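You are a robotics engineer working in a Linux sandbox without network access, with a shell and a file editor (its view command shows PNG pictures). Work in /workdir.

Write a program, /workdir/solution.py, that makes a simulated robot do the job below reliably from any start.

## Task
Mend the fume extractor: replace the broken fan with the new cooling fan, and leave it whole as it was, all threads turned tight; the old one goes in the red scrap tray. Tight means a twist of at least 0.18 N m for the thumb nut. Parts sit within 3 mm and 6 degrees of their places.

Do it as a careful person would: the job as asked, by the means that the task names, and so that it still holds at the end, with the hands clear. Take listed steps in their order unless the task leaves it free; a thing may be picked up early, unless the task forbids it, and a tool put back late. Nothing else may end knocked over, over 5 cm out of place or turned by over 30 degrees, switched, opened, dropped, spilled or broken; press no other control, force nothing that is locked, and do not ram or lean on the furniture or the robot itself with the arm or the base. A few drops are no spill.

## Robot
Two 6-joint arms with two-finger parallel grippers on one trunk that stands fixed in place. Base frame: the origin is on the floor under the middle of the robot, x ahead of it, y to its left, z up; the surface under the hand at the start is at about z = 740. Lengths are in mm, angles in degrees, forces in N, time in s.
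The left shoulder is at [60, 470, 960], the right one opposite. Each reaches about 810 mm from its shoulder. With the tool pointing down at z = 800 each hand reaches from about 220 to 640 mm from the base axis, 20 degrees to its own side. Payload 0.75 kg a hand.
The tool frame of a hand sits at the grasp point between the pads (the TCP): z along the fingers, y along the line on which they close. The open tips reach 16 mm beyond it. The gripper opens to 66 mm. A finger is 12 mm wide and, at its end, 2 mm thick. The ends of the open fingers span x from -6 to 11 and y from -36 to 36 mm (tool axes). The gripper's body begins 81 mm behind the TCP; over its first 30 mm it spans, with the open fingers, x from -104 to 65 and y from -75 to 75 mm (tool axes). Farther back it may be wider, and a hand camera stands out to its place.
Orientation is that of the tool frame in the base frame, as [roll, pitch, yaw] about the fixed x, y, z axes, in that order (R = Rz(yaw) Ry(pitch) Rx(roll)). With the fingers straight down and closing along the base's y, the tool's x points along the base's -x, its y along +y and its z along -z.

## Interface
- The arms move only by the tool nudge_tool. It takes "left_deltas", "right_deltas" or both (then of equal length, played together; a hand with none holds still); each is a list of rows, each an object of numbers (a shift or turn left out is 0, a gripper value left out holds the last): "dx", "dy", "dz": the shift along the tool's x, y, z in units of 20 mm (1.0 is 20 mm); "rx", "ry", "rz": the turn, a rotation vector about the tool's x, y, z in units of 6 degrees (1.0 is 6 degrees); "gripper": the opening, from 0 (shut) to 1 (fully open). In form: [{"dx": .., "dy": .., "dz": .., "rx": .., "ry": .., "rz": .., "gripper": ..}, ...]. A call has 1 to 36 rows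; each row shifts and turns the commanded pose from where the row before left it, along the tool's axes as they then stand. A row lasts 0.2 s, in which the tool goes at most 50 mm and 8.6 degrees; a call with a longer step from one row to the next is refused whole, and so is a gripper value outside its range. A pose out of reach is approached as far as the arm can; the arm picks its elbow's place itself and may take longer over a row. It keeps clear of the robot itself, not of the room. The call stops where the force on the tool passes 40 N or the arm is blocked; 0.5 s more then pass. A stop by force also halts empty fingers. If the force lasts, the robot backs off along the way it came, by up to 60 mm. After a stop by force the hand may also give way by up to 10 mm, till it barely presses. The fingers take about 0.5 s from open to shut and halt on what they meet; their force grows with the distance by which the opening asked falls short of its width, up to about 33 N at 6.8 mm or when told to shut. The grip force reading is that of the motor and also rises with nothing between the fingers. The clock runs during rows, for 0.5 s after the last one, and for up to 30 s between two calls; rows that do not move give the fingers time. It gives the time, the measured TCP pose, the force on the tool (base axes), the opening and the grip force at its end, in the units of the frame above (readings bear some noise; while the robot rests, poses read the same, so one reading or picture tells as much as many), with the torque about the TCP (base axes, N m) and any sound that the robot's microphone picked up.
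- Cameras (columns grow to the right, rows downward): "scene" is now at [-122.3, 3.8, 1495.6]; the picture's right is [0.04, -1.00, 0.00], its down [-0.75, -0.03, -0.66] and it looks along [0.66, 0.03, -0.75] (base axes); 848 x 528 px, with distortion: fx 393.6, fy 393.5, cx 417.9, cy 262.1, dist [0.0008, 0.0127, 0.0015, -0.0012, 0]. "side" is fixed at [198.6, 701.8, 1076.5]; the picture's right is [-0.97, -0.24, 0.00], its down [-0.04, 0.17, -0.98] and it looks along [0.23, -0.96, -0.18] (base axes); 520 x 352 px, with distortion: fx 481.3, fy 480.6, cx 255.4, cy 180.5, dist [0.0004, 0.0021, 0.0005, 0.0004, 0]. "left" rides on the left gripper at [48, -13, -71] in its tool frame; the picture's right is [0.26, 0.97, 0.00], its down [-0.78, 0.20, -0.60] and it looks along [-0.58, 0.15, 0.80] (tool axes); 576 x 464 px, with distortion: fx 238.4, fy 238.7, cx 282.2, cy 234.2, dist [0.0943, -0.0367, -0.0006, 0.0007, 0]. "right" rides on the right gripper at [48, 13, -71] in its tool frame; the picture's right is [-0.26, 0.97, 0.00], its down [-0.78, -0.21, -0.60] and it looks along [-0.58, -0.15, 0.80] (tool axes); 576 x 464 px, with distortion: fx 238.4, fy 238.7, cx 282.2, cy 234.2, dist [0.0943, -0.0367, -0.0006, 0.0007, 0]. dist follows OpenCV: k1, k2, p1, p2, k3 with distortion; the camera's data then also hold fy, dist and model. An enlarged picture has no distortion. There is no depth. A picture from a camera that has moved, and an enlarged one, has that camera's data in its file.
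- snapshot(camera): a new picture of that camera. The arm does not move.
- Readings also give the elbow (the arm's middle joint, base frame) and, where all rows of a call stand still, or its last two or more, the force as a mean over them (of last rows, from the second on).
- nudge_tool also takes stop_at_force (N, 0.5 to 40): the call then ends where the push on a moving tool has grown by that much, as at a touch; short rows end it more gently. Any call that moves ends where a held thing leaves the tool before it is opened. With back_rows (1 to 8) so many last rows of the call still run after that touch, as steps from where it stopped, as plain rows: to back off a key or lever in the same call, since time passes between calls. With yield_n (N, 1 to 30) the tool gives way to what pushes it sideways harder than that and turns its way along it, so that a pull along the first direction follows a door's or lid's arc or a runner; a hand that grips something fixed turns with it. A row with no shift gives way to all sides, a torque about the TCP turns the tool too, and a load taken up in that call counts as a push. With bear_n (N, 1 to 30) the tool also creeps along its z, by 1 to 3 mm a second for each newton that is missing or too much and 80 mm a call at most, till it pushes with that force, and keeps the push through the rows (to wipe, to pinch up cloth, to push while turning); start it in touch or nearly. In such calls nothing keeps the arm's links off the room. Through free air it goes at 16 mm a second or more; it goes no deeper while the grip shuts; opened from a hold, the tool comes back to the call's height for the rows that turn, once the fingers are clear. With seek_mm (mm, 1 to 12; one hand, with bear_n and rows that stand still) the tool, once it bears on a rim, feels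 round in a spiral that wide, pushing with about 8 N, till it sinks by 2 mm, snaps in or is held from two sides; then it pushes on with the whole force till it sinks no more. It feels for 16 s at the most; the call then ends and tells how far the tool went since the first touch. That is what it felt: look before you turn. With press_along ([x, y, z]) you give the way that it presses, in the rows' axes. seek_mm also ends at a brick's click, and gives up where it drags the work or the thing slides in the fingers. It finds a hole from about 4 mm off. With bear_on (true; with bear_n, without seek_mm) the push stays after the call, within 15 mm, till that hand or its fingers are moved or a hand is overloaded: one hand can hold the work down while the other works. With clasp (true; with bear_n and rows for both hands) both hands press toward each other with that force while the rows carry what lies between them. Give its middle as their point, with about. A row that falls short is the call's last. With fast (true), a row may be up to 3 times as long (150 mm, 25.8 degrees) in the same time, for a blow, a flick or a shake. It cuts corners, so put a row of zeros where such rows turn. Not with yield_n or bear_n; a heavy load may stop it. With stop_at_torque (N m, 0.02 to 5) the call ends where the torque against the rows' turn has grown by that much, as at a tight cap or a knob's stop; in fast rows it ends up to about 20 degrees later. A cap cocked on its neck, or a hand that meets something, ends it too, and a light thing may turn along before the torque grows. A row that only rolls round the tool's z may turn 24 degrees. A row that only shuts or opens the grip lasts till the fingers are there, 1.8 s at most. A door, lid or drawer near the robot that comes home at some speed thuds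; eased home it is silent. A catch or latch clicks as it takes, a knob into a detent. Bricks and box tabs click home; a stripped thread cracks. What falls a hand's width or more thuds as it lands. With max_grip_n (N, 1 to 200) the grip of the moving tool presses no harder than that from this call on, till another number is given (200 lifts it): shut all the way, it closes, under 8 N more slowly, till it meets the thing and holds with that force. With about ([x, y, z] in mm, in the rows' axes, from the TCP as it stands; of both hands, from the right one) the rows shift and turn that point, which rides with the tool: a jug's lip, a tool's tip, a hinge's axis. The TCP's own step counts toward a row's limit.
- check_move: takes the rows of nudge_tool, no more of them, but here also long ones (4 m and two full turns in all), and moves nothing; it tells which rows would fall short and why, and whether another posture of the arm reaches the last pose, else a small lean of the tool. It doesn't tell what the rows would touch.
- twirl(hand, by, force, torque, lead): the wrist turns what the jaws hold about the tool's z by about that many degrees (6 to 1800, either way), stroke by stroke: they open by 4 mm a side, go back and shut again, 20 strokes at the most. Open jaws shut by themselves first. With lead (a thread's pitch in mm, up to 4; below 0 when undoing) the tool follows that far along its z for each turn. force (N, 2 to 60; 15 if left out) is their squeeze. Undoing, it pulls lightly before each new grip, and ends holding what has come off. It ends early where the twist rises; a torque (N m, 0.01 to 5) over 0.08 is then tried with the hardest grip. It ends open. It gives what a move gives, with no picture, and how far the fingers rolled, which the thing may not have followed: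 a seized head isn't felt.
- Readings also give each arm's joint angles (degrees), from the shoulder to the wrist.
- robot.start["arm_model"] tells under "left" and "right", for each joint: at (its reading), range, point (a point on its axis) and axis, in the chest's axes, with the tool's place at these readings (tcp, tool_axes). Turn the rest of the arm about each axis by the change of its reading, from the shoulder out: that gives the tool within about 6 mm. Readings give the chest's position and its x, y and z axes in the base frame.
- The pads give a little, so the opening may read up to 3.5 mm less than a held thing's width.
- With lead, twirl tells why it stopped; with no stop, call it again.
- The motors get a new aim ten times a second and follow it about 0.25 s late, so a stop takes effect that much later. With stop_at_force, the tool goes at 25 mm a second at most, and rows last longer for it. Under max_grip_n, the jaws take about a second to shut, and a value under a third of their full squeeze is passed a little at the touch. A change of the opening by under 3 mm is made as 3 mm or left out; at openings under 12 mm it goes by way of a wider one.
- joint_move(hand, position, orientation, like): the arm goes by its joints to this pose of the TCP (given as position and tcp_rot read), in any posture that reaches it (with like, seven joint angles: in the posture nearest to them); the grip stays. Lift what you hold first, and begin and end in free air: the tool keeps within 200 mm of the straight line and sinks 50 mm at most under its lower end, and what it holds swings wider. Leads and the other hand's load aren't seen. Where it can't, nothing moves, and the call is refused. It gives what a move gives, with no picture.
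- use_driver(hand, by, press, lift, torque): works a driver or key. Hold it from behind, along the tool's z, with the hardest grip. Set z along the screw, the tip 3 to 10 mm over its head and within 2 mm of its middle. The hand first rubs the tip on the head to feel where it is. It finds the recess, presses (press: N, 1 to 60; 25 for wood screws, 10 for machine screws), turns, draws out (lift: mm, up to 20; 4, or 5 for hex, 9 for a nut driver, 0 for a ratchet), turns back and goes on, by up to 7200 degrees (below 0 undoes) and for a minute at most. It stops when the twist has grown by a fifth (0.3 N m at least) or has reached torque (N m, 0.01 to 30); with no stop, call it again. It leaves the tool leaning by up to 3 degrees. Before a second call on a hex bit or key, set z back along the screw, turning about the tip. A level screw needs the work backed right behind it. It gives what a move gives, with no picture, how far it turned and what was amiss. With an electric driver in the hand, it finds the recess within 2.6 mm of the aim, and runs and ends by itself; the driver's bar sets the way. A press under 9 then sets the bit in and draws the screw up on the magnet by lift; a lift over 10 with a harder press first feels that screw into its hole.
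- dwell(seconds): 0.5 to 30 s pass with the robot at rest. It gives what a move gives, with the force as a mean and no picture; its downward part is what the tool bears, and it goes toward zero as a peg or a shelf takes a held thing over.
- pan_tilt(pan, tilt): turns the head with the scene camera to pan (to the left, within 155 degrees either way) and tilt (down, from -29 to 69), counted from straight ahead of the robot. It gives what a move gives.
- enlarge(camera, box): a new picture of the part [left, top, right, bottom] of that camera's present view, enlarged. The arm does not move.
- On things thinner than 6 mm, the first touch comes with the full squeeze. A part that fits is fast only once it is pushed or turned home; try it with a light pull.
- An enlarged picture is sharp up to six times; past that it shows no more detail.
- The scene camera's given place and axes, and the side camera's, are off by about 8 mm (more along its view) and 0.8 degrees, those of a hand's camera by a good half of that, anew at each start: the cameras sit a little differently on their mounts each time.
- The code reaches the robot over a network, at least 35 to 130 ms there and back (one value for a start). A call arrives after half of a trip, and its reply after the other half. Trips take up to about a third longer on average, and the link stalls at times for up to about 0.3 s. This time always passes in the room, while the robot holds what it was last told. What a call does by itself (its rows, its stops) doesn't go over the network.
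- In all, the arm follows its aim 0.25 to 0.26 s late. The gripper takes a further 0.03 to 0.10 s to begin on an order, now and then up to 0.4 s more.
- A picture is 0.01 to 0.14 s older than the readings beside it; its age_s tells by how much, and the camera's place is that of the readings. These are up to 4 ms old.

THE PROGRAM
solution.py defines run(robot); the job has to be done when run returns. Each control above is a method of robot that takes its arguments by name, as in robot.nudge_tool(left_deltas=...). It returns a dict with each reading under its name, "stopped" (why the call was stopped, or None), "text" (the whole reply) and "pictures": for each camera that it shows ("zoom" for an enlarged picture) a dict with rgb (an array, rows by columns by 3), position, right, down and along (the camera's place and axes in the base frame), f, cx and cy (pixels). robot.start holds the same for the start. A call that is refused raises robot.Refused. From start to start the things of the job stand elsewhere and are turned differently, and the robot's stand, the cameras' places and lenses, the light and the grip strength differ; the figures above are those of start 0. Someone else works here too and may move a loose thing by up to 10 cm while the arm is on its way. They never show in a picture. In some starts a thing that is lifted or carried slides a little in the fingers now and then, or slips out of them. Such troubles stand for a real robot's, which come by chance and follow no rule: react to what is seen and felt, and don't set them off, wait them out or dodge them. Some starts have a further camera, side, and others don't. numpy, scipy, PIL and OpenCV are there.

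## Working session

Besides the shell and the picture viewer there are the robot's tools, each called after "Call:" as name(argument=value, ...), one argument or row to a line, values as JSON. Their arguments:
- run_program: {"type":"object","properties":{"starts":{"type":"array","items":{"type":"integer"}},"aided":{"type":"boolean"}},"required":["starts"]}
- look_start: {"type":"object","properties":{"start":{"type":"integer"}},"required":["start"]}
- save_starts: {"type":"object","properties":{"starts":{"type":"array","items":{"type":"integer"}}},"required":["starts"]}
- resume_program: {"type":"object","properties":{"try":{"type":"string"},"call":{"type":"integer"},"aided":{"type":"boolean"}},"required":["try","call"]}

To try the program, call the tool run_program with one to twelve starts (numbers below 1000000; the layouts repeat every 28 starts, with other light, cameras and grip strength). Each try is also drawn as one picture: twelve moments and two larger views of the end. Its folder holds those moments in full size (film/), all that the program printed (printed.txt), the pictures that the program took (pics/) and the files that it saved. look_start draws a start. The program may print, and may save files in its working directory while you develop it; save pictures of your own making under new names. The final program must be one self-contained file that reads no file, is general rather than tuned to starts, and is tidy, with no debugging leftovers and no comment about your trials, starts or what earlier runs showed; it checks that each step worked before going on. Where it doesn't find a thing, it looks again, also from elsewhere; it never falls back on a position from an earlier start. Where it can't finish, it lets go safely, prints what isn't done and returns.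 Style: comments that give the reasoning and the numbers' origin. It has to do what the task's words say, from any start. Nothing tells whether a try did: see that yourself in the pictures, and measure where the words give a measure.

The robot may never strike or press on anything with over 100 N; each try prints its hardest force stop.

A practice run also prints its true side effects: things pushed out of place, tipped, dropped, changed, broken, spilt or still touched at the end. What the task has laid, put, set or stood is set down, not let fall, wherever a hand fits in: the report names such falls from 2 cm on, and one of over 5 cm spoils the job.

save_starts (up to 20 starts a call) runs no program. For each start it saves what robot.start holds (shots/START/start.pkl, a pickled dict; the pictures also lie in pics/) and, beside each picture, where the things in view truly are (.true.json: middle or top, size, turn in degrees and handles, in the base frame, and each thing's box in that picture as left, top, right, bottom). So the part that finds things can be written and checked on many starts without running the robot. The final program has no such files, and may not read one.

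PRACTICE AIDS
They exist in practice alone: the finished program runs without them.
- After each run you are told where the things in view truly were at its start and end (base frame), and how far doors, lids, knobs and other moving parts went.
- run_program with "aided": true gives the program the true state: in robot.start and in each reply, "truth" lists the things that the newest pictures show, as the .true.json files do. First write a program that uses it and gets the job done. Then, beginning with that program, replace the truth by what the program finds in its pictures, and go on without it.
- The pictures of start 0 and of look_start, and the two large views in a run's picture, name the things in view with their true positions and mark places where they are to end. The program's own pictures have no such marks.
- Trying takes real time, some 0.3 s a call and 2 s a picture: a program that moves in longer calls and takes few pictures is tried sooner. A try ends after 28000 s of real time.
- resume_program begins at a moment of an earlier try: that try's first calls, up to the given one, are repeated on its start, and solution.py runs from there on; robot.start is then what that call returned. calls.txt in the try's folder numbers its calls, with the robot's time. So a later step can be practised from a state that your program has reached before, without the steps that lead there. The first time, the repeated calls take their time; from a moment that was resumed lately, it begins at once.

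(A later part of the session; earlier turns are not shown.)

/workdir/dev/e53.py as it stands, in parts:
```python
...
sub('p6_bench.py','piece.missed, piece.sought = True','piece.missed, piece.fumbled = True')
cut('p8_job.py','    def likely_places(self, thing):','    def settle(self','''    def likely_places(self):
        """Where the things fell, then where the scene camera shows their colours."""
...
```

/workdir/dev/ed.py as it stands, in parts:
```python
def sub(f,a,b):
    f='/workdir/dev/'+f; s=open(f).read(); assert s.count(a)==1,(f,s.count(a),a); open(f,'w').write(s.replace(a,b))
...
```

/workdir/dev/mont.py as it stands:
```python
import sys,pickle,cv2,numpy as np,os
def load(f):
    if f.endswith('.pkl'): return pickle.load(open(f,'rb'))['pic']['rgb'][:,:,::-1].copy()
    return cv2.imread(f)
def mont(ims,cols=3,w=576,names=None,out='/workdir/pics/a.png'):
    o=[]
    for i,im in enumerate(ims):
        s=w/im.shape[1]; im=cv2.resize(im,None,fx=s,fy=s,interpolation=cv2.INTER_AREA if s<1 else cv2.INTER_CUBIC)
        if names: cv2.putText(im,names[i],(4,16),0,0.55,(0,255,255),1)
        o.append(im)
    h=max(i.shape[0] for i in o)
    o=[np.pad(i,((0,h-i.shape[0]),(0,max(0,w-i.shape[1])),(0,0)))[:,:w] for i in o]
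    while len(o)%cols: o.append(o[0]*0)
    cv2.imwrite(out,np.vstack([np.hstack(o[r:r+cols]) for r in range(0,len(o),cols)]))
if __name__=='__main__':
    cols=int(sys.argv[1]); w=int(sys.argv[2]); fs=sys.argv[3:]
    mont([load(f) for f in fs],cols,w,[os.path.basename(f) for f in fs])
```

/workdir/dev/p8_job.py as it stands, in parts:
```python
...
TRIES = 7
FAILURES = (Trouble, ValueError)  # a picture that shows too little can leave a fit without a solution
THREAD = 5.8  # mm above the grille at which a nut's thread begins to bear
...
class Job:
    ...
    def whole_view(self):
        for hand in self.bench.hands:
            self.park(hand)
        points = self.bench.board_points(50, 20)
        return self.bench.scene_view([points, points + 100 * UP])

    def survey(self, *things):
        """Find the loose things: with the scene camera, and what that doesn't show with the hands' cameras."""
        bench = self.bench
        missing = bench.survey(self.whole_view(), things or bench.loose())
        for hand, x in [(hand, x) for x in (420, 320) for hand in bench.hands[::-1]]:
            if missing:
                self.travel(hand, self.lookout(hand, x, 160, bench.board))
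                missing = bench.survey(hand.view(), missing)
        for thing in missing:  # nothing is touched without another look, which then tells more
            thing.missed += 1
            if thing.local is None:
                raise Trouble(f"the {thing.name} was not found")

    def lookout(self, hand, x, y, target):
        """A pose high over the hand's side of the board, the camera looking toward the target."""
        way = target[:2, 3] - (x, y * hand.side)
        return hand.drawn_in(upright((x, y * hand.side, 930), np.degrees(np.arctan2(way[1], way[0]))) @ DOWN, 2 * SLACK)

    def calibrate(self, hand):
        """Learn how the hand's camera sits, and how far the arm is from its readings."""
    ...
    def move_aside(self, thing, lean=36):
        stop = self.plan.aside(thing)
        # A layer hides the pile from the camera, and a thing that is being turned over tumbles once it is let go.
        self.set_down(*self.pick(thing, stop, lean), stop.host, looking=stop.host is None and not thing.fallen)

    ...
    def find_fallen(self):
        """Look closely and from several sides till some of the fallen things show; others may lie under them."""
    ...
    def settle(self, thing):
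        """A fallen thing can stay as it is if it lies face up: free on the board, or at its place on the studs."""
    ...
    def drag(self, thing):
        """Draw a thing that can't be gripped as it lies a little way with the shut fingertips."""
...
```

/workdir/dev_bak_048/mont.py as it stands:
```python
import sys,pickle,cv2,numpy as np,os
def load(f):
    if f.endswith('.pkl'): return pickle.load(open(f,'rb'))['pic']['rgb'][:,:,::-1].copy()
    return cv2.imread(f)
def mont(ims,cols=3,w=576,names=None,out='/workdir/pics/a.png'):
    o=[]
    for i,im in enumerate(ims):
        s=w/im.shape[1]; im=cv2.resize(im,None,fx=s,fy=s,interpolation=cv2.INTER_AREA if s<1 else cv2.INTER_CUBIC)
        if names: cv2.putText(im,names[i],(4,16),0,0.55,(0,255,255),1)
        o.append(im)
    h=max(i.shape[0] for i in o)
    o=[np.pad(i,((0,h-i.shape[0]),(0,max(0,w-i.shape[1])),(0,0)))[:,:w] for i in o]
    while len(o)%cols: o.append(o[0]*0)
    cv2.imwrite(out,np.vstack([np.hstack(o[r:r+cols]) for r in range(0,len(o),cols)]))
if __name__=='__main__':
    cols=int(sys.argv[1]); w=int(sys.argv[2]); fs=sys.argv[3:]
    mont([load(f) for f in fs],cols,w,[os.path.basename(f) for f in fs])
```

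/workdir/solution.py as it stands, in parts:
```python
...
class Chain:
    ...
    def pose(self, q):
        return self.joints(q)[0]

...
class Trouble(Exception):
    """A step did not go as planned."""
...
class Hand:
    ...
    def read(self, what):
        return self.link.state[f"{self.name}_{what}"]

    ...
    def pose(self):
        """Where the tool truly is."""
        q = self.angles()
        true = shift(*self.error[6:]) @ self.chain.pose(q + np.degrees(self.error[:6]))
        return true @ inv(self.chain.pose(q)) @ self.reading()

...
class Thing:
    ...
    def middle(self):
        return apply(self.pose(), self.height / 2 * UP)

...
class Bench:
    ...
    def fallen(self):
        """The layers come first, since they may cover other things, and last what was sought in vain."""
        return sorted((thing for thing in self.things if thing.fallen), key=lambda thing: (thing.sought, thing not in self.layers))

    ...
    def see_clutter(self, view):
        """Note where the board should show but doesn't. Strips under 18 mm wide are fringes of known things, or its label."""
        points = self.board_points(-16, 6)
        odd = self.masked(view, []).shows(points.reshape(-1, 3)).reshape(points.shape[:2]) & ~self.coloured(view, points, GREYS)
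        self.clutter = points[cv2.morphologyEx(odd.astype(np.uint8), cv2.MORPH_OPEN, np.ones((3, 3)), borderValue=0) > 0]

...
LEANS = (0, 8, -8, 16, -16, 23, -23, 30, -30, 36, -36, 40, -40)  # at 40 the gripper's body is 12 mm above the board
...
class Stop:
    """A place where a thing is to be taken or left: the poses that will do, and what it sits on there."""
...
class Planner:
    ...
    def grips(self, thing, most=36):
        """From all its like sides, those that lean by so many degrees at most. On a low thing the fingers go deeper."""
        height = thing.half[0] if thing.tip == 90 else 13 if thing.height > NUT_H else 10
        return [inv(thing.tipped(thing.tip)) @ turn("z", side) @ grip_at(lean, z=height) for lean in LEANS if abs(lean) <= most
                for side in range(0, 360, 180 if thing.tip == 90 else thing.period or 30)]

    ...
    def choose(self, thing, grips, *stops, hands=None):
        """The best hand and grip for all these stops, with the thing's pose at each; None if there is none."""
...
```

```bash
cd /workdir/dev; cat ed.py; cat > e54.py <<'EOF'
exec(open('ed.py').read())
sub('p8_job.py','''FAILURES = (Trouble, ValueError)  # a picture that shows too little can leave a fit without a solution''','''FAILURES = (Trouble, ValueError, IndexError, cv2.error)  # the others come of a picture that shows too little for a fit''')
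sub('p8_job.py','''        bench = self.bench
        for _ in range(12):
            if not bench.fallen():
                return
            seen = self.find_fallen()
            bench.see_clutter(self.whole_view())
            for thing in seen:
                self.settle(thing)
            for thing in sorted(set(seen) & set(bench.fallen()), key=lambda thing: (thing.fumbled, -thing.middle()[2]))[:1]:
                thing.fumbled += 1
                if self.plan.choose(thing, self.plan.grips(thing, max(LEANS)), Stop([thing.pose()])) is None:
                    self.drag(thing)
                else:
                    self.move_aside(thing, max(LEANS))
                thing.fumbled -= 1
        raise Trouble("what has fallen does not come to lie face up")
''','''        bench, rounds = self.bench, itertools.count()
        while bench.fallen():
            if next(rounds) == 12:
                raise Trouble("what has fallen does not come to lie face up")
            seen = self.find_fallen()
            bench.see_clutter(self.whole_view())
            for thing in seen:
                self.settle(thing)
            if any(thing.fallen for thing in seen):
                thing = min((thing for thing in seen if thing.fallen), key=lambda thing: (thing.fumbled, -thing.middle()[2]))
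                thing.fumbled += 1
                if self.plan.choose(thing, self.plan.grips(thing, max(LEANS)), Stop([thing.pose()])) is None:
                    self.drag(thing)
                else:
                    self.move_aside(thing, max(LEANS))
                thing.fumbled -= 1
''')
EOF
python3 e54.py; cat p[0-9]_*.py > ../solution.py; cd ..; python3 -c "import solution; print(solution.run)"; wc -l solution.py
```

```text
def sub(f,a,b):
    f='/workdir/dev/'+f; s=open(f).read(); assert s.count(a)==1,(f,s.count(a),a); open(f,'w').write(s.replace(a,b))
def cut(f,a,b,new):
    f='/workdir/dev/'+f; s=open(f).read(); i=s.index(a); j=s.index(b,i) if b else len(s); open(f,'w').write(s[:i]+new+s[j:])
<function run at 0x7f0fcd8dce00>
2329 solution.py
```

Call:
run_program(
  starts=[200,201,202,203,204,205,206,207,208,209,210,211],
)

```text
start 200: the program ran to its end; ended at 867 s after 551 calls; force stops 0; side effects: none; picture: runs/051_start200/film.png
truly, at the start (base frame, mm): fume extractor base middle [387.0, -53.0, 797.0], turned -92.0 degrees; cooling fan middle [288.0, -14.0, 758.0], turned 161.0 degrees; fan shroud middle [387.0, -53.0, 800.0], turned -92.0 degrees; carbon filter middle [387.0, -53.0, 818.0], turned -92.0 degrees; intake grille middle [387.0, -53.0, 830.0], turned -92.0 degrees; thumb nut middle [389.0, 12.0, 842.0], turned -92.0 degrees; thumb nut middle [385.0, -118.0, 842.0], turned -92.0 degrees; red scrap tray top [352.0, -286.0, 752.0], turned -13.0 degrees; grey parts board middle [391.0, -81.0, 744.0], turned -88.0 degrees; red scrap tray middle [352.0, -286.0, 763.0], turned -13.0 degrees; fume extractor leaflet middle [665.0, -40.0, 873.0], turned -90.0 degrees
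truly, at the end (base frame, mm): fume extractor base middle [383.0, -43.0, 797.0], turned -88.0 degrees; cooling fan middle [384.0, -69.0, 798.0], turned 92.0 degrees; fan shroud middle [383.0, -43.0, 800.0], turned -88.0 degrees; carbon filter middle [383.0, -43.0, 818.0], turned -88.0 degrees; intake grille middle [382.0, -43.0, 830.0], turned -88.0 degrees; thumb nut middle [381.0, 21.0, 842.0], turned 55.0 degrees; thumb nut middle [385.0, -108.0, 842.0], turned -81.0 degrees; broken fan middle [352.0, -284.0, 762.0], turned -148.0 degrees; red scrap tray top [352.0, -285.0, 752.0], turned -13.0 degrees; red scrap tray middle [352.0, -285.0, 763.0], turned -13.0 degrees; orange cloth middle [604.0, 427.0, 766.0], its own corners [[490.0, 469.0, 741.0], [630.0, 443.0, 741.0], [746.0, 349.0, 741.0], [548.0, 468.0, 800.0]], 19% lying open; grey parts board middle [391.0, -81.0, 744.0], turned -88.0 degrees
Looking from elsewhere, since the left hand's camera does not show its fingers well.
The extractor is mended and the broken fan lies in the scrap tray.

start 201: the program ran to its end; ended at 808 s after 534 calls; force stops 0; side effects: none; picture: runs/051_start201/film.png
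truly, at the start (base frame, mm): fume extractor base middle [474.0, -85.0, 797.0], turned -117.0 degrees; cooling fan middle [368.0, -236.0, 758.0], turned -82.0 degrees; fan shroud middle [474.0, -85.0, 800.0], turned -117.0 degrees; carbon filter middle [474.0, -85.0, 818.0], turned -117.0 degrees; intake grille middle [474.0, -85.0, 830.0], turned -117.0 degrees; thumb nut middle [504.0, -27.0, 842.0], turned -117.0 degrees; thumb nut middle [444.0, -142.0, 842.0], turned -117.0 degrees; red scrap tray top [503.0, -292.0, 752.0], turned -90.0 degrees; grey parts board middle [444.0, -47.0, 744.0], turned -90.0 degrees; red scrap tray middle [503.0, -292.0, 763.0], turned -90.0 degrees; fume extractor leaflet middle [715.0, -40.0, 873.0], turned -90.0 degrees
truly, at the end (base frame, mm): fume extractor base middle [471.0, -84.0, 797.0], turned -116.0 degrees; cooling fan middle [460.0, -107.0, 798.0], turned -26.0 degrees; fan shroud middle [471.0, -83.0, 800.0], turned -116.0 degrees; carbon filter middle [471.0, -84.0, 818.0], turned -116.0 degrees; intake grille middle [471.0, -83.0, 830.0], turned -116.0 degrees; thumb nut middle [500.0, -26.0, 842.0], turned 89.0 degrees; thumb nut middle [442.0, -142.0, 842.0], turned 34.0 degrees; broken fan middle [503.0, -290.0, 762.0], turned -165.0 degrees; red scrap tray top [503.0, -292.0, 752.0], turned -90.0 degrees; red scrap tray middle [503.0, -292.0, 763.0], turned -90.0 degrees; orange cloth middle [654.0, 427.0, 766.0], its own corners [[540.0, 469.0, 741.0], [680.0, 443.0, 741.0], [796.0, 349.0, 741.0], [598.0, 468.0, 800.0]], 19% lying open
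The extractor is mended and the broken fan lies in the scrap tray.

start 202: the program ran to its end; ended at 839 s after 543 calls; force stops 0; side effects: none; picture: runs/051_start202/film.png
truly, at the start (base frame, mm): fume extractor base middle [400.0, -75.0, 797.0], turned -74.0 degrees; cooling fan middle [331.0, -223.0, 758.0], turned -81.0 degrees; fan shroud middle [400.0, -75.0, 800.0], turned -74.0 degrees; carbon filter middle [400.0, -75.0, 818.0], turned -74.0 degrees; intake grille middle [400.0, -75.0, 830.0], turned -74.0 degrees; thumb nut middle [383.0, -12.0, 842.0], turned -74.0 degrees; thumb nut middle [418.0, -137.0, 842.0], turned -74.0 degrees; red scrap tray top [509.0, -297.0, 752.0], turned -90.0 degrees; grey parts board middle [449.0, -52.0, 744.0], turned -90.0 degrees; red scrap tray middle [509.0, -297.0, 763.0], turned -90.0 degrees; fume extractor leaflet middle [715.0, -40.0, 873.0], turned -90.0 degrees
truly, at the end (base frame, mm): fume extractor base middle [405.0, -78.0, 797.0], turned -73.0 degrees; cooling fan middle [413.0, -102.0, 798.0], turned 17.0 degrees; fan shroud middle [406.0, -77.0, 800.0], turned -73.0 degrees; carbon filter middle [406.0, -77.0, 818.0], turned -73.0 degrees; intake grille middle [406.0, -78.0, 830.0], turned -73.0 degrees; thumb nut middle [387.0, -16.0, 842.0], turned -25.0 degrees; thumb nut middle [424.0, -140.0, 842.0], turned 79.0 degrees; broken fan middle [504.0, -297.0, 762.0], turned -165.0 degrees; red scrap tray top [509.0, -297.0, 752.0], turned -90.0 degrees; red scrap tray middle [509.0, -297.0, 763.0], turned -90.0 degrees; orange cloth middle [654.0, 427.0, 766.0], its own corners [[540.0, 469.0, 741.0], [680.0, 443.0, 741.0], [796.0, 349.0, 741.0], [598.0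, 468.0, 800.0]], 19% lying open
Try 1 failed, since the new fan is not where it was.
The extractor is mended and the broken fan lies in the scrap tray.

start 203: the program ran to its end; ended at 850 s after 523 calls; force stops 0; side effects: none; picture: runs/051_start203/film.png
truly, at the start (base frame, mm): fume extractor base middle [460.0, 27.0, 797.0], turned -72.0 degrees; cooling fan middle [352.0, -190.0, 758.0], turned 49.0 degrees; fan shroud middle [460.0, 27.0, 800.0], turned -72.0 degrees; carbon filter middle [460.0, 27.0, 818.0], turned -72.0 degrees; intake grille middle [460.0, 27.0, 830.0], turned -72.0 degrees; thumb nut middle [440.0, 89.0, 842.0], turned -72.0 degrees; thumb nut middle [480.0, -35.0, 842.0], turned -72.0 degrees; red scrap tray top [506.0, -279.0, 752.0], turned -87.0 degrees; grey parts board middle [433.0, -37.0, 744.0], turned -87.0 degrees; red scrap tray middle [506.0, -279.0, 763.0], turned -87.0 degrees; fume extractor leaflet middle [715.0, -40.0, 873.0], turned -90.0 degrees
truly, at the end (base frame, mm): fume extractor base middle [454.0, 22.0, 797.0], turned -75.0 degrees; cooling fan middle [460.0, -2.0, 798.0], turned -165.0 degrees; fan shroud middle [454.0, 22.0, 800.0], turned -75.0 degrees; carbon filter middle [454.0, 22.0, 818.0], turned -75.0 degrees; intake grille middle [454.0, 22.0, 830.0], turned -75.0 degrees; thumb nut middle [436.0, 85.0, 842.0], turned 62.0 degrees; thumb nut middle [471.0, -40.0, 842.0], turned -7.0 degrees; broken fan middle [498.0, -277.0, 762.0], turned -163.0 degrees; red scrap tray top [506.0, -278.0, 752.0], turned -87.0 degrees; red scrap tray middle [506.0, -278.0, 763.0], turned -87.0 degrees; orange cloth middle [654.0, 427.0, 766.0], its own corners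 [[540.0, 469.0, 741.0], [680.0, 443.0, 741.0], [796.0, 349.0, 741.0], [598.0, 468.0, 800.0]], 19% lying open
The extractor is mended and the broken fan lies in the scrap tray.

start 204: the program ran to its end; ended at 889 s after 541 calls; force stops 0; side effects: none; picture: runs/051_start204/film.png
truly, at the start (base frame, mm): fume extractor base middle [460.0, 19.0, 797.0], turned -89.0 degrees; cooling fan middle [326.0, -62.0, 758.0], turned -162.0 degrees; fan shroud middle [459.0, 19.0, 800.0], turned -89.0 degrees; carbon filter middle [459.0, 19.0, 818.0], turned -89.0 degrees; intake grille middle [459.0, 19.0, 830.0], turned -89.0 degrees; thumb nut middle [458.0, 84.0, 842.0], turned -89.0 degrees; thumb nut middle [461.0, -46.0, 842.0], turned -89.0 degrees; red scrap tray top [455.0, -335.0, 752.0], turned -90.0 degrees; grey parts board middle [395.0, -90.0, 744.0], turned -90.0 degrees; red scrap tray middle [455.0, -335.0, 763.0], turned -90.0 degrees; fume extractor leaflet middle [663.0, -68.0, 873.0], turned -92.0 degrees; orange cloth middle [604.0, 377.0, 766.0], its own corners [[490.0, 419.0, 741.0], [630.0, 393.0, 741.0], [746.0, 299.0, 741.0], [548.0, 418.0, 800.0]], 19% lying open
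truly, at the end (base frame, mm): fume extractor base middle [461.0, 22.0, 797.0], turned -87.0 degrees; cooling fan middle [462.0, -3.0, 798.0], turned 3.0 degrees; fan shroud middle [461.0, 23.0, 800.0], turned -87.0 degrees; carbon filter middle [461.0, 23.0, 818.0], turned -87.0 degrees; intake grille middle [461.0, 23.0, 830.0], turned -87.0 degrees; thumb nut middle [458.0, 87.0, 842.0], turned -10.0 degrees; thumb nut middle [464.0, -43.0, 842.0], turned 114.0 degrees; broken fan middle [456.0, -334.0, 762.0], turned 15.0 degrees; red scrap tray top [455.0, -335.0, 752.0], turned -90.0 degrees; red scrap tray middle [455.0, -335.0, 763.0], turned -90.0 degrees; orange cloth middle [604.0, 377.0, 766.0], its own corners [[490.0, 419.0, 741.0], [630.0, 393.0, 741.0], [746.0, 299.0, 741.0], [548.0, 418.0, 800.0]], 19% lying open; grey parts board middle [395.0, -90.0, 744.0], turned -90.0 degrees
Try 1 failed, since the left hand was stopped: stopped in row 5 (left hand): the held thing left the tool; the commanded pose is now the measured one.
The thumb nut has slipped out of the hand.
The extractor is mended and the broken fan lies in the scrap tray.

start 205: the program ran to its end; ended at 2186 s after 804 calls; force stops 2, the hardest at 40 N; side effects: none; picture: runs/051_start205/film.png
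truly, at the start (base frame, mm): fume extractor base middle [343.0, -79.0, 797.0], turned -111.0 degrees; cooling fan middle [291.0, -242.0, 758.0], turned -174.0 degrees; fan shroud middle [343.0, -79.0, 800.0], turned -111.0 degrees; carbon filter middle [343.0, -79.0, 818.0], turned -111.0 degrees; intake grille middle [343.0, -79.0, 830.0], turned -111.0 degrees; thumb nut middle [366.0, -18.0, 842.0], turned -111.0 degrees; thumb nut middle [319.0, -140.0, 842.0], turned -111.0 degrees; red scrap tray top [455.0, -285.0, 752.0], turned -90.0 degrees; grey parts board middle [395.0, -40.0, 744.0], turned -90.0 degrees; fume extractor leaflet middle [665.0, -40.0, 873.0], turned -90.0 degrees; red scrap tray middle [455.0, -285.0, 763.0], turned -90.0 degrees
truly, at the end (base frame, mm): fume extractor base middle [321.0, -56.0, 797.0], turned -121.0 degrees; cooling fan middle [335.0, -34.0, 798.0], turned -121.0 degrees; cooling fan middle [308.0, -78.0, 798.0], turned -121.0 degrees; fan shroud middle [447.0, -98.0, 760.0], turned 90.0 degrees; carbon filter middle [486.0, -99.0, 772.0], turned 90.0 degrees; intake grille middle [585.0, -73.0, 745.0], turned 91.0 degrees; thumb nut middle [408.0, 100.0, 755.0], turned 180.0 degrees; thumb nut middle [405.0, -130.0, 755.0], turned -142.0 degrees; broken fan middle [445.0, -289.0, 762.0], turned -150.0 degrees; red scrap tray top [455.0, -284.0, 752.0], turned -90.0 degrees; red scrap tray middle [455.0, -284.0, 763.0], turned -90.0 degrees; orange cloth middle [604.0, 427.0, 766.0], its own corners [[490.0, 469.0, 741.0], [630.0, 443.0, 741.0], [746.0, 349.0, 741.0], [548.0, 468.0, 800.0]], 19% lying open
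Try 1 failed, since the fingers did not get down beside the cover.
Try 2 failed, since the cover is not where it was.
Try 3 failed, since the right hand was stopped: stopped in row 11 (right hand): the force on the tool passed its limit at 40 N (the readings are from after the stop); the commanded pose is now the measured one.
Try 4 failed, since the right hand was stopped: stopped in row 6 (right hand): the force on the tool passed its limit at 40 N (the readings are from after the stop); the commanded pose is now the measured one.
Try 5 failed, since what has fallen does not come to lie face up.
Try 6 failed, since the fingers did not get down beside the shroud.
Try 7 failed, since what has fallen does not come to lie face up.
Not done: put the cover back; screw on the first nut; screw on the second nut; slide the extractor back; check the work.

start 206: the program ran to its end; ended at 827 s after 514 calls; force stops 0; side effects: none; picture: runs/051_start206/film.png
truly, at the start (base frame, mm): fume extractor base middle [481.0, -49.0, 797.0], turned -53.0 degrees; cooling fan middle [327.0, -224.0, 758.0], turned -72.0 degrees; fan shroud middle [481.0, -49.0, 800.0], turned -53.0 degrees; carbon filter middle [481.0, -49.0, 818.0], turned -53.0 degrees; intake grille middle [481.0, -49.0, 830.0], turned -53.0 degrees; thumb nut middle [442.0, 2.0, 842.0], turned -53.0 degrees; thumb nut middle [521.0, -101.0, 842.0], turned -53.0 degrees; red scrap tray top [328.0, -354.0, 752.0], turned -34.0 degrees; grey parts board middle [448.0, -91.0, 744.0], turned -90.0 degrees; red scrap tray middle [328.0, -354.0, 763.0], turned -34.0 degrees; fume extractor leaflet middle [715.0, -40.0, 873.0], turned -90.0 degrees
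truly, at the end (base frame, mm): fume extractor base middle [474.0, -51.0, 797.0], turned -57.0 degrees; cooling fan middle [488.0, -72.0, 798.0], turned 33.0 degrees; fan shroud middle [475.0, -50.0, 800.0], turned -57.0 degrees; carbon filter middle [475.0, -50.0, 818.0], turned -57.0 degrees; intake grille middle [475.0, -50.0, 830.0], turned -57.0 degrees; thumb nut middle [439.0, 4.0, 842.0], turned -43.0 degrees; thumb nut middle [509.0, -105.0, 842.0], turned -161.0 degrees; broken fan middle [330.0, -354.0, 762.0], turned -154.0 degrees; red scrap tray top [328.0, -354.0, 752.0], turned -34.0 degrees; red scrap tray middle [328.0, -354.0, 763.0], turned -34.0 degrees; orange cloth middle [654.0, 427.0, 766.0], its own corners [[540.0, 469.0, 741.0], [680.0, 443.0, 741.0], [796.0, 349.0, 741.0], [598.0, 468.0, 800.0]], 19% lying open; grey parts board middle [447.0, -91.0, 744.0], turned -90.0 degrees
The extractor is mended and the broken fan lies in the scrap tray.

start 207: the program ran to its end; ended at 929 s after 539 calls; force stops 0; side effects: none; picture: runs/051_start207/film.png
truly, at the start (base frame, mm): fume extractor base middle [478.0, -74.0, 797.0], turned -121.0 degrees; cooling fan middle [335.0, 58.0, 758.0], turned -157.0 degrees; fan shroud middle [478.0, -74.0, 800.0], turned -121.0 degrees; carbon filter middle [478.0, -74.0, 818.0], turned -121.0 degrees; intake grille middle [478.0, -74.0, 830.0], turned -121.0 degrees; thumb nut middle [512.0, -19.0, 842.0], turned -121.0 degrees; thumb nut middle [444.0, -130.0, 842.0], turned -121.0 degrees; red scrap tray top [330.0, -256.0, 752.0], turned -106.0 degrees; grey parts board middle [427.0, -38.0, 744.0], turned -89.0 degrees; red scrap tray middle [330.0, -256.0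, 763.0], turned -106.0 degrees; fume extractor leaflet middle [715.0, 34.0, 873.0], turned -89.0 degrees
truly, at the end (base frame, mm): fume extractor base middle [483.0, -79.0, 797.0], turned -122.0 degrees; cooling fan middle [470.0, -100.0, 798.0], turned 58.0 degrees; fan shroud middle [484.0, -78.0, 800.0], turned -122.0 degrees; carbon filter middle [484.0, -78.0, 818.0], turned -122.0 degrees; intake grille middle [483.0, -78.0, 830.0], turned -122.0 degrees; thumb nut middle [518.0, -24.0, 842.0], turned -17.0 degrees; thumb nut middle [448.0, -134.0, 842.0], turned 42.0 degrees; broken fan middle [330.0, -255.0, 762.0], turned -136.0 degrees; red scrap tray top [330.0, -256.0, 752.0], turned -106.0 degrees; red scrap tray middle [330.0, -256.0, 763.0], turned -106.0 degrees; orange cloth middle [654.0, 427.0, 766.0], its own corners [[540.0, 469.0, 741.0], [680.0, 443.0, 741.0], [796.0, 349.0, 741.0], [598.0, 468.0, 800.0]], 19% lying open
Try 1 failed, since the nut does not come undone.
The extractor is mended and the broken fan lies in the scrap tray.

start 208: the program ran to its end; ended at 823 s after 514 calls; force stops 0; side effects: none; picture: runs/051_start208/film.png
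truly, at the start (base frame, mm): fume extractor base middle [451.0, 63.0, 797.0], turned -97.0 degrees; cooling fan middle [489.0, -198.0, 758.0], turned 47.0 degrees; fan shroud middle [451.0, 63.0, 800.0], turned -97.0 degrees; carbon filter middle [451.0, 63.0, 818.0], turned -97.0 degrees; intake grille middle [451.0, 63.0, 830.0], turned -97.0 degrees; thumb nut middle [459.0, 127.0, 842.0], turned -97.0 degrees; thumb nut middle [443.0, -2.0, 842.0], turned -97.0 degrees; red scrap tray top [505.0, -300.0, 752.0], turned -89.0 degrees; red scrap tray middle [505.0, -300.0, 763.0], turned -89.0 degrees; grey parts board middle [440.0, -56.0, 744.0], turned -89.0 degrees; fume extractor leaflet middle [715.0, -40.0, 873.0], turned -90.0 degrees
truly, at the end (base frame, mm): fume extractor base middle [450.0, 67.0, 797.0], turned -97.0 degrees; cooling fan middle [447.0, 42.0, 798.0], turned 83.0 degrees; fan shroud middle [450.0, 67.0, 800.0], turned -97.0 degrees; carbon filter middle [450.0, 67.0, 818.0], turned -97.0 degrees; intake grille middle [450.0, 67.0, 830.0], turned -97.0 degrees; thumb nut middle [458.0, 131.0, 842.0], turned 51.0 degrees; thumb nut middle [441.0, 2.0, 842.0], turned -4.0 degrees; broken fan middle [506.0, -301.0, 762.0], turned -164.0 degrees; red scrap tray top [506.0, -300.0, 752.0], turned -89.0 degrees; red scrap tray middle [506.0, -300.0, 763.0], turned -89.0 degrees; orange cloth middle [654.0, 427.0, 766.0], its own corners [[540.0, 469.0, 741.0], [680.0, 443.0, 741.0], [796.0, 349.0, 741.0], [598.0, 468.0, 800.0]], 19% lying open; grey parts board middle [440.0, -56.0, 744.0], turned -89.0 degrees
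The extractor is mended and the broken fan lies in the scrap tray.

start 209: the program ran to its end; ended at 836 s after 503 calls; force stops 0; side effects: none; picture: runs/051_start209/film.png
truly, at the start (base frame, mm): fume extractor base middle [426.0, -14.0, 797.0], turned -82.0 degrees; cooling fan middle [458.0, -181.0, 758.0], turned 63.0 degrees; fan shroud middle [426.0, -14.0, 800.0], turned -82.0 degrees; carbon filter middle [426.0, -14.0, 818.0], turned -82.0 degrees; intake grille middle [426.0, -14.0, 830.0], turned -82.0 degrees; thumb nut middle [418.0, 51.0, 842.0], turned -82.0 degrees; thumb nut middle [435.0, -78.0, 842.0], turned -82.0 degrees; red scrap tray top [505.0, -285.0, 752.0], turned -90.0 degrees; grey parts board middle [445.0, -40.0, 744.0], turned -90.0 degrees; red scrap tray middle [505.0, -285.0, 763.0], turned -90.0 degrees; fume extractor leaflet middle [715.0, -66.0, 873.0], turned -89.0 degrees
truly, at the end (base frame, mm): fume extractor base middle [422.0, -11.0, 797.0], turned -80.0 degrees; cooling fan middle [426.0, -35.0, 798.0], turned 100.0 degrees; fan shroud middle [422.0, -10.0, 800.0], turned -80.0 degrees; carbon filter middle [422.0, -10.0, 818.0], turned -80.0 degrees; intake grille middle [422.0, -10.0, 830.0], turned -80.0 degrees; thumb nut middle [411.0, 53.0, 842.0], turned -6.0 degrees; thumb nut middle [433.0, -75.0, 842.0], turned -12.0 degrees; broken fan middle [505.0, -285.0, 762.0], turned -150.0 degrees; red scrap tray top [505.0, -285.0, 752.0], turned -90.0 degrees; red scrap tray middle [505.0, -285.0, 763.0], turned -90.0 degrees; orange cloth middle [654.0, 427.0, 766.0], its own corners [[540.0, 469.0, 741.0], [680.0, 443.0, 741.0], [796.0, 349.0, 741.0], [598.0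, 468.0, 800.0]], 19% lying open
The extractor is mended and the broken fan lies in the scrap tray.

start 210: the program ran to its end; ended at 954 s after 585 calls; force stops 0; side effects: none; picture: runs/051_start210/film.png
truly, at the start (base frame, mm): fume extractor base middle [481.0, 97.0, 797.0], turned 5.0 degrees; cooling fan middle [524.0, -121.0, 756.0], turned 145.0 degrees; fan shroud middle [481.0, 97.0, 800.0], turned 5.0 degrees; carbon filter middle [481.0, 97.0, 818.0], turned 5.0 degrees; intake grille middle [481.0, 97.0, 830.0], turned 5.0 degrees; thumb nut middle [416.0, 91.0, 842.0], turned 5.0 degrees; thumb nut middle [546.0, 102.0, 842.0], turned 5.0 degrees; red scrap tray top [673.0, -178.0, 752.0], turned 165.0 degrees; grey parts board middle [555.0, 74.0, 744.0], turned -45.0 degrees; red scrap tray middle [673.0, -178.0, 763.0], turned 165.0 degrees
truly, at the end (base frame, mm): fume extractor base middle [481.0, 98.0, 797.0], turned 7.0 degrees; cooling fan middle [507.0, 101.0, 798.0], turned 96.0 degrees; fan shroud middle [482.0, 98.0, 800.0], turned 7.0 degrees; carbon filter middle [482.0, 98.0, 818.0], turned 7.0 degrees; intake grille middle [482.0, 98.0, 830.0], turned 7.0 degrees; thumb nut middle [417.0, 90.0, 842.0], turned 132.0 degrees; thumb nut middle [546.0, 105.0, 842.0], turned -161.0 degrees; broken fan middle [677.0, -176.0, 762.0], turned -135.0 degrees; red scrap tray top [671.0, -178.0, 752.0], turned 164.0 degrees; orange cloth middle [373.0, 552.0, 766.0], its own corners [[263.0, 501.0, 741.0], [380.0, 582.0, 741.0], [528.0, 597.0, 741.0], [304.0, 541.0, 800.0]], 19% lying open
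The extractor is mended and the broken fan lies in the scrap tray.

start 211: the program ran to its end; ended at 894 s after 535 calls; force stops 0; side effects: none; picture: runs/051_start211/film.png
truly, at the start (base frame, mm): fume extractor base middle [414.0, 89.0, 797.0], turned -134.0 degrees; cooling fan middle [293.0, -117.0, 758.0], turned 36.0 degrees; fan shroud middle [414.0, 89.0, 800.0], turned -134.0 degrees; carbon filter middle [414.0, 89.0, 818.0], turned -134.0 degrees; intake grille middle [414.0, 89.0, 830.0], turned -134.0 degrees; thumb nut middle [460.0, 136.0, 842.0], turned -134.0 degrees; thumb nut middle [369.0, 43.0, 842.0], turned -134.0 degrees; red scrap tray top [505.0, -285.0, 752.0], turned -90.0 degrees; grey parts board middle [445.0, -40.0, 744.0], turned -90.0 degrees; red scrap tray middle [505.0, -285.0, 763.0], turned -90.0 degrees; fume extractor leaflet middle [712.0, -108.0, 873.0], turned -89.0 degrees
truly, at the end (base frame, mm): fume extractor base middle [409.0, 88.0, 797.0], turned -135.0 degrees; cooling fan middle [391.0, 70.0, 798.0], turned 45.0 degrees; fan shroud middle [409.0, 88.0, 800.0], turned -135.0 degrees; carbon filter middle [409.0, 88.0, 818.0], turned -135.0 degrees; intake grille middle [410.0, 88.0, 830.0], turned -135.0 degrees; thumb nut middle [455.0, 134.0, 842.0], turned -33.0 degrees; thumb nut middle [363.0, 42.0, 842.0], turned 127.0 degrees; broken fan middle [504.0, -283.0, 762.0], turned -149.0 degrees; red scrap tray top [505.0, -285.0, 752.0], turned -90.0 degrees; red scrap tray middle [505.0, -285.0, 763.0], turned -90.0 degrees; orange cloth middle [654.0, 427.0, 766.0], its own corners [[540.0, 469.0, 741.0], [680.0, 443.0, 741.0], [796.0, 349.0, 741.0], [598.0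, 468.0, 800.0]], 19% lying open
Try 1 failed, since the right hand was stopped: stopped in row 7 (right hand): the held thing left the tool; the commanded pose is now the measured one.
The extractor is mended and the broken fan lies in the scrap tray.
```

View /workdir/runs/051_start205/film.png

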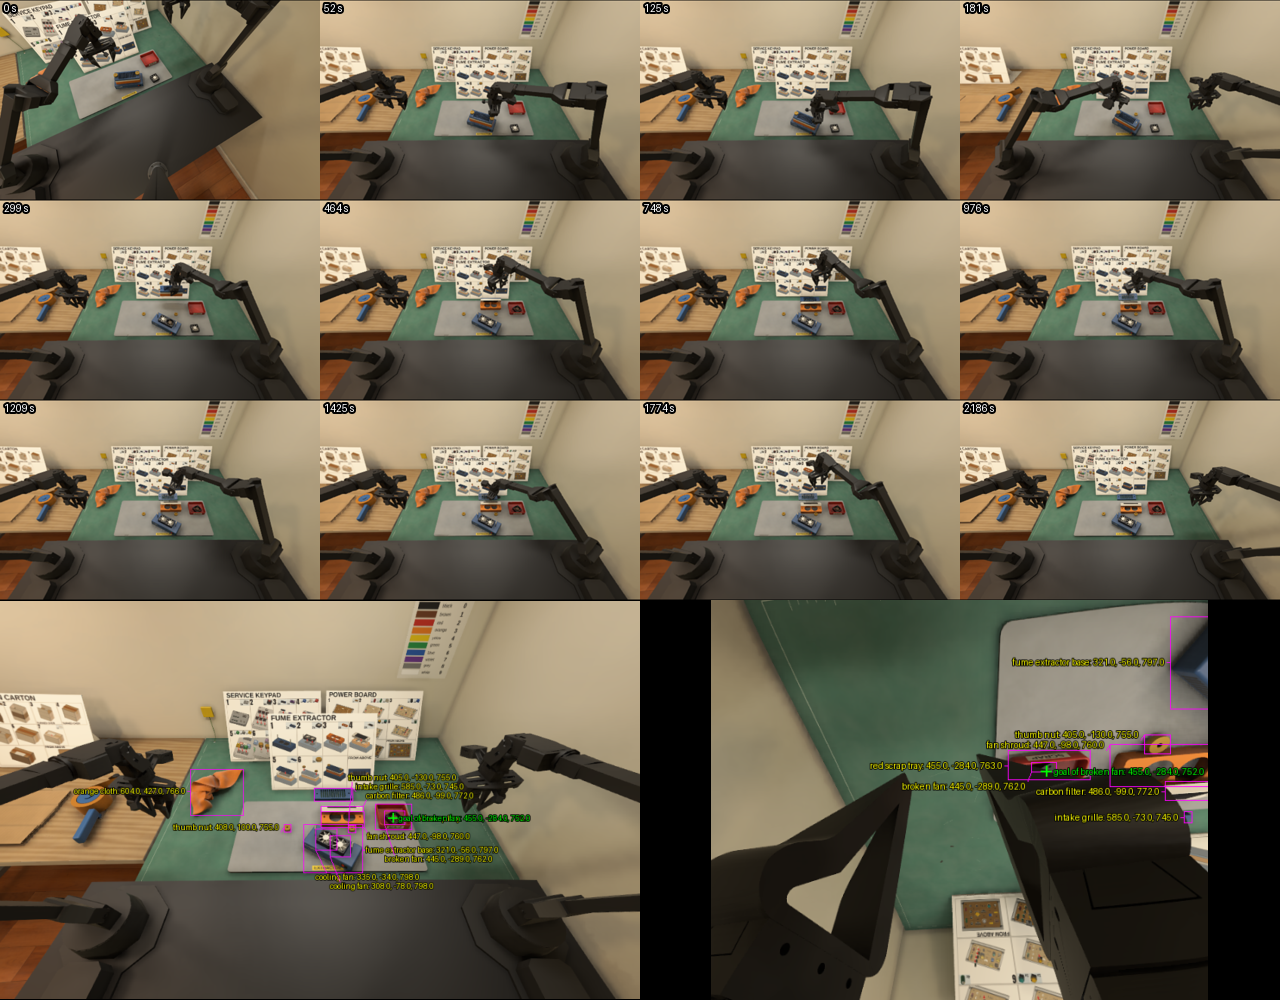

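```bash
cd /workdir; cp solution.py fallback_051.py; cp -r dev dev_bak_051; ls runs/051_start205 runs/051_start205/pics | head -20; head -5 runs/051_start205/calls.txt | cut -c1-300; cat dev/pic.py
```

```text
runs/051_start205:
calls.txt
film
film.png
pics
printed.txt
solution.py

runs/051_start205/pics:
000_left.json
000_left.png
000_right.json
000_right.png
000_scene.json
000_scene.png
000_side.json
000_side.png
007_scene.json
007_scene.png
008_zoom.json
1 0.8 s joint_move
2 5.5 s nudge_tool
3 6.3 s joint_move
4 8.3 s nudge_tool
5 9.7 s pan_tilt
# pic.py cols width run:call ...  -> montage of the pictures taken at these calls
import sys,glob,re
from mont import *
ims=[];names=[]
for a in sys.argv[3:]:
    run,call=a.split(':'); k=0; found=None
    for l in open('/workdir/runs/%s/calls.txt'%run):
        w=l.split()
        if len(w)>3 and w[3] in('snapshot','enlarge'):
            k+=1
            if int(w[0])>=int(call): found=k; break
    f=[x for x in sorted(glob.glob('/workdir/runs/%s/pics/*.png'%run),key=lambda x:int(x.split('/')[-1].split('_')[0])) if '/000_' not in x][found-1]
    ims.append(load(f)); names.append(a+' '+f.split('/')[-1])
mont(ims,int(sys.argv[1]),int(sys.argv[2]),names)
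```

```bash
cd /workdir; awk '$2>285 && $2<520' runs/051_start205/calls.txt | awk '{printf "%s:%s:%s ", $1,$2,substr($4,1,4)}'; echo; ls runs/051_start205/film
```

```text
125:287.5:nudg 126:289.2:nudg 127:293.4:nudg 128:293.6:snap 129:299.3:nudg 130:301.5:nudg 131:301.6:snap 132:303.0:nudg 133:304.8:nudg 134:306.1:nudg 135:308.5:nudg 136:308.6:snap 137:314.8:nudg 138:314.9:enla 139:318.0:nudg 140:319.4:nudg 141:319.5:snap 142:321.3:nudg 143:321.4:snap 144:323.1:nudg 145:324.8:nudg 146:326.4:nudg 147:326.5:snap 148:331.0:nudg 149:332.8:nudg 150:332.9:snap 151:335.3:nudg 152:336.9:nudg 153:338.1:nudg 154:339.8:nudg 155:339.9:snap 156:343.5:nudg 157:345.3:nudg 158:345.4:snap 159:347.4:nudg 160:348.4:nudg 161:348.5:snap 162:349.7:nudg 163:351.3:nudg 164:353.0:nudg 165:354.6:nudg 166:354.7:snap 167:358.7:nudg 168:359.9:nudg 169:360.0:snap 170:362.0:nudg 171:362.1:snap 172:363.4:nudg 173:363.5:snap 174:364.9:nudg 175:365.0:snap 176:366.2:nudg 177:366.3:snap 178:367.4:nudg 179:368.5:nudg 180:369.5:nudg 181:370.5:nudg 182:371.5:nudg 183:372.5:nudg 184:373.5:nudg 185:374.5:nudg 186:375.5:nudg 187:375.6:snap 188:377.1:nudg 189:378.3:nudg 190:379.9:nudg 191:380.0:snap 192:386.4:nudg 193:388.1:nudg 194:388.1:snap 195:390.1:nudg 196:390.2:snap 197:391.2:nudg 198:392.2:nudg 199:394.7:nudg 200:395.7:nudg 201:402.1:nudg 202:402.2:enla 203:407.7:nudg 204:407.8:snap 205:412.6:nudg 206:416.1:nudg 207:416.1:snap 208:420.6:nudg 209:423.0:nudg 210:423.1:snap 211:426.5:nudg 212:429.1:nudg 213:429.2:snap 214:432.7:nudg 215:438.3:nudg 216:439.8:nudg 217:439.9:snap 218:446.4:nudg 219:449.8:nudg 220:449.9:snap 221:450.3:snap 222:450.5:enla 223:457.9:enla 224:464.0:enla 225:472.0:snap 226:472.1:enla 227:483.5:snap 228:483.6:enla 229:496.7:nudg 230:496.8:enla 231:501.5:nudg 232:503.3:nudg 233:503.4:snap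 234:505.2:nudg 235:507.0:nudg 236:507.1:snap 237:509.3:nudg 238:511.1:nudg 239:514.4:nudg 240:515.2:join 241:519.7:nudg 
00_0s.png
01_52s.png
02_125s.png
03_181s.png
04_299s.png
05_464s.png
06_748s.png
07_976s.png
08_1209s.png
09_1425s.png
10_1774s.png
11_2186s.png
```

```bash
cd /workdir/dev; python3 pic.py 3 480 051_start205:128 051_start205:131 051_start205:136 051_start205:138 051_start205:194 051_start205:196 051_start205:202 051_start205:204 051_start205:207
```

```text
(no output)
```

View /workdir/pics/a.png

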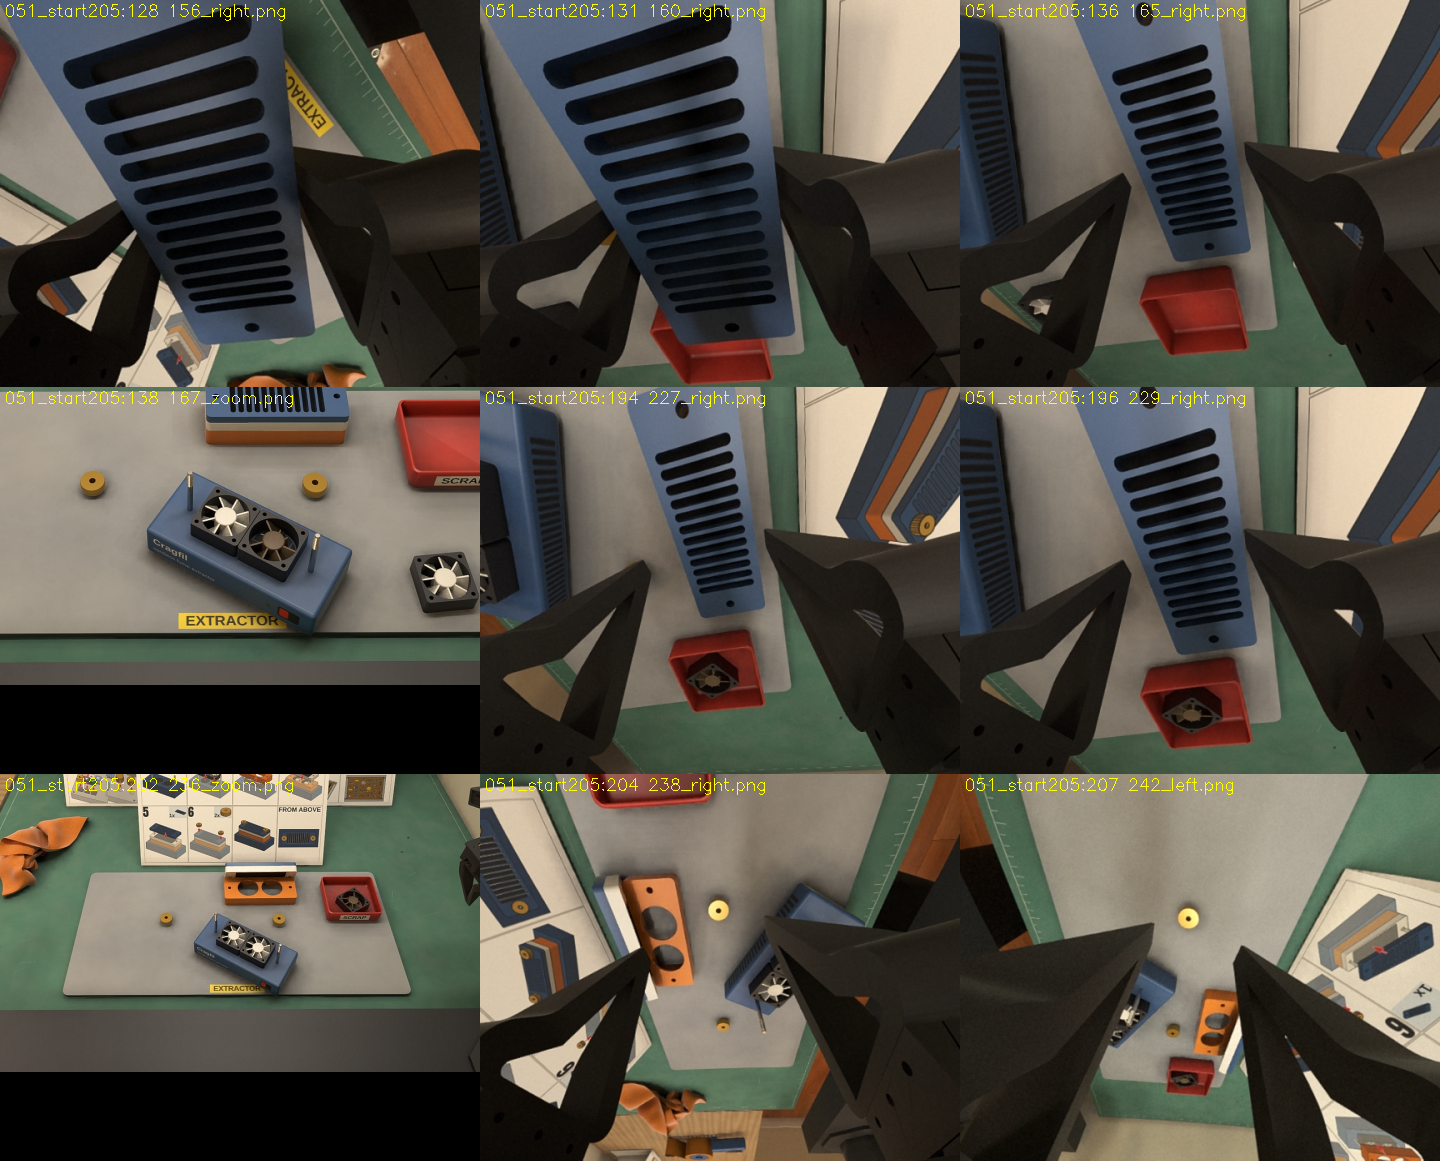

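```bash
cd /workdir; cat > solution.py <<'EOF'
import numpy as np
def run(robot):
    s=robot.start
    print({k:v for k,v in s.items() if k.startswith('right')}, s.get('text','')[-300:])
    r=robot.enlarge(camera='scene',box=[370,200,530,330]); print([(t['name'],t.get('centre'),t.get('yaw'),t.get('tilt')) for t in r.get('truth',[]) if any(w in t['name'] for w in ('shroud','filter','grille'))])
    robot.snapshot(camera='right')
    try: robot.snapshot(camera='side')
    except Exception as e: print(e)
EOF
```

```text
(no output)
```

Call:
resume_program(
  try="051_start205",
  call=198,
  aided=true,
)

```text
start 205: the program ran to its end; ended at 393 s after 3 calls; force stops 0; side effects: none; picture: runs/052_start205/film.png
truly, at the start (base frame, mm): fume extractor base middle [343.0, -79.0, 797.0], turned -111.0 degrees; cooling fan middle [291.0, -242.0, 758.0], turned -174.0 degrees; fan shroud middle [343.0, -79.0, 800.0], turned -111.0 degrees; carbon filter middle [343.0, -79.0, 818.0], turned -111.0 degrees; intake grille middle [343.0, -79.0, 830.0], turned -111.0 degrees; thumb nut middle [366.0, -18.0, 842.0], turned -111.0 degrees; thumb nut middle [319.0, -140.0, 842.0], turned -111.0 degrees; red scrap tray top [455.0, -285.0, 752.0], turned -90.0 degrees; grey parts board middle [395.0, -40.0, 744.0], turned -90.0 degrees; fume extractor leaflet middle [665.0, -40.0, 873.0], turned -90.0 degrees; red scrap tray middle [455.0, -285.0, 763.0], turned -90.0 degrees
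truly, at the end (base frame, mm): fume extractor base middle [321.0, -57.0, 797.0], turned -121.0 degrees; cooling fan middle [334.0, -35.0, 798.0], turned -121.0 degrees; cooling fan middle [308.0, -78.0, 798.0], turned -121.0 degrees; fan shroud middle [495.0, -95.0, 760.0], turned 90.0 degrees; carbon filter middle [496.0, -95.0, 778.0], turned 90.0 degrees; intake grille middle [496.0, -95.0, 790.0], turned 90.0 degrees; thumb nut middle [408.0, 100.0, 755.0], turned 180.0 degrees; thumb nut middle [405.0, -131.0, 755.0], turned -142.0 degrees; broken fan middle [445.0, -289.0, 762.0], turned -150.0 degrees; red scrap tray top [455.0, -285.0, 752.0], turned -90.0 degrees; grey parts board middle [395.0, -40.0, 744.0], turned -90.0 degrees; fume extractor leaflet middle [665.0, -40.0, 873.0], turned -90.0 degrees; red scrap tray middle [455.0, -285.0, 763.0], turned -90.0 degrees; orange cloth middle [604.0, 427.0, 766.0], its own corners [[490.0, 469.0, 741.0], [630.0, 443.0, 741.0], [746.0, 349.0, 741.0], [548.0, 468.0, 800.0]], 19% lying open; power board leaflet middle [879.0, -260.0, 873.0], turned -90.0 degrees
{'right_position': [490.4, -96.4, 812.3], 'right_tcp_rot': [179.1, -9.6, 87.5], 'right_wrist_force': [7.7, 6.4, -2.7], 'right_torque': [-0.11, 0.04, 0.03], 'right_finger_gap': 65.9, 'right_finger_force': 0.1, 'right_joint angles': [38.6, 48.5, 0.0, 62.0, 7.5, 62.7, 128.1], 'right_elbow': [266.1, -304.8, 1114.0], "right joints allow a turn about the tool's z of": [40.0, -300.0]} force: 0.1
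right_joint angles: [38.6, 48.5, 0.0, 62.0, 7.5, 62.7, 128.1]
right_elbow: [266.1, -304.8, 1114.0]
right joints allow a turn about the tool's z of: [40.0, -300.0]
chest position: [-0.2, 0.0, 960.0]
chest axes: [[1.0, 0.0, 0.0], [0.0, 1.0, 0.0], [0.0, 0.0, 1.0]]
head pan, tilt: [0.1, 48.0]
[('fan shroud', [495.0, -95.0, 760.0], 90.0, 0), ('carbon filter', [496.0, -95.0, 778.0], 90.0, 0), ('intake grille', [496.0, -95.0, 790.0], 90.0, 0)]
```

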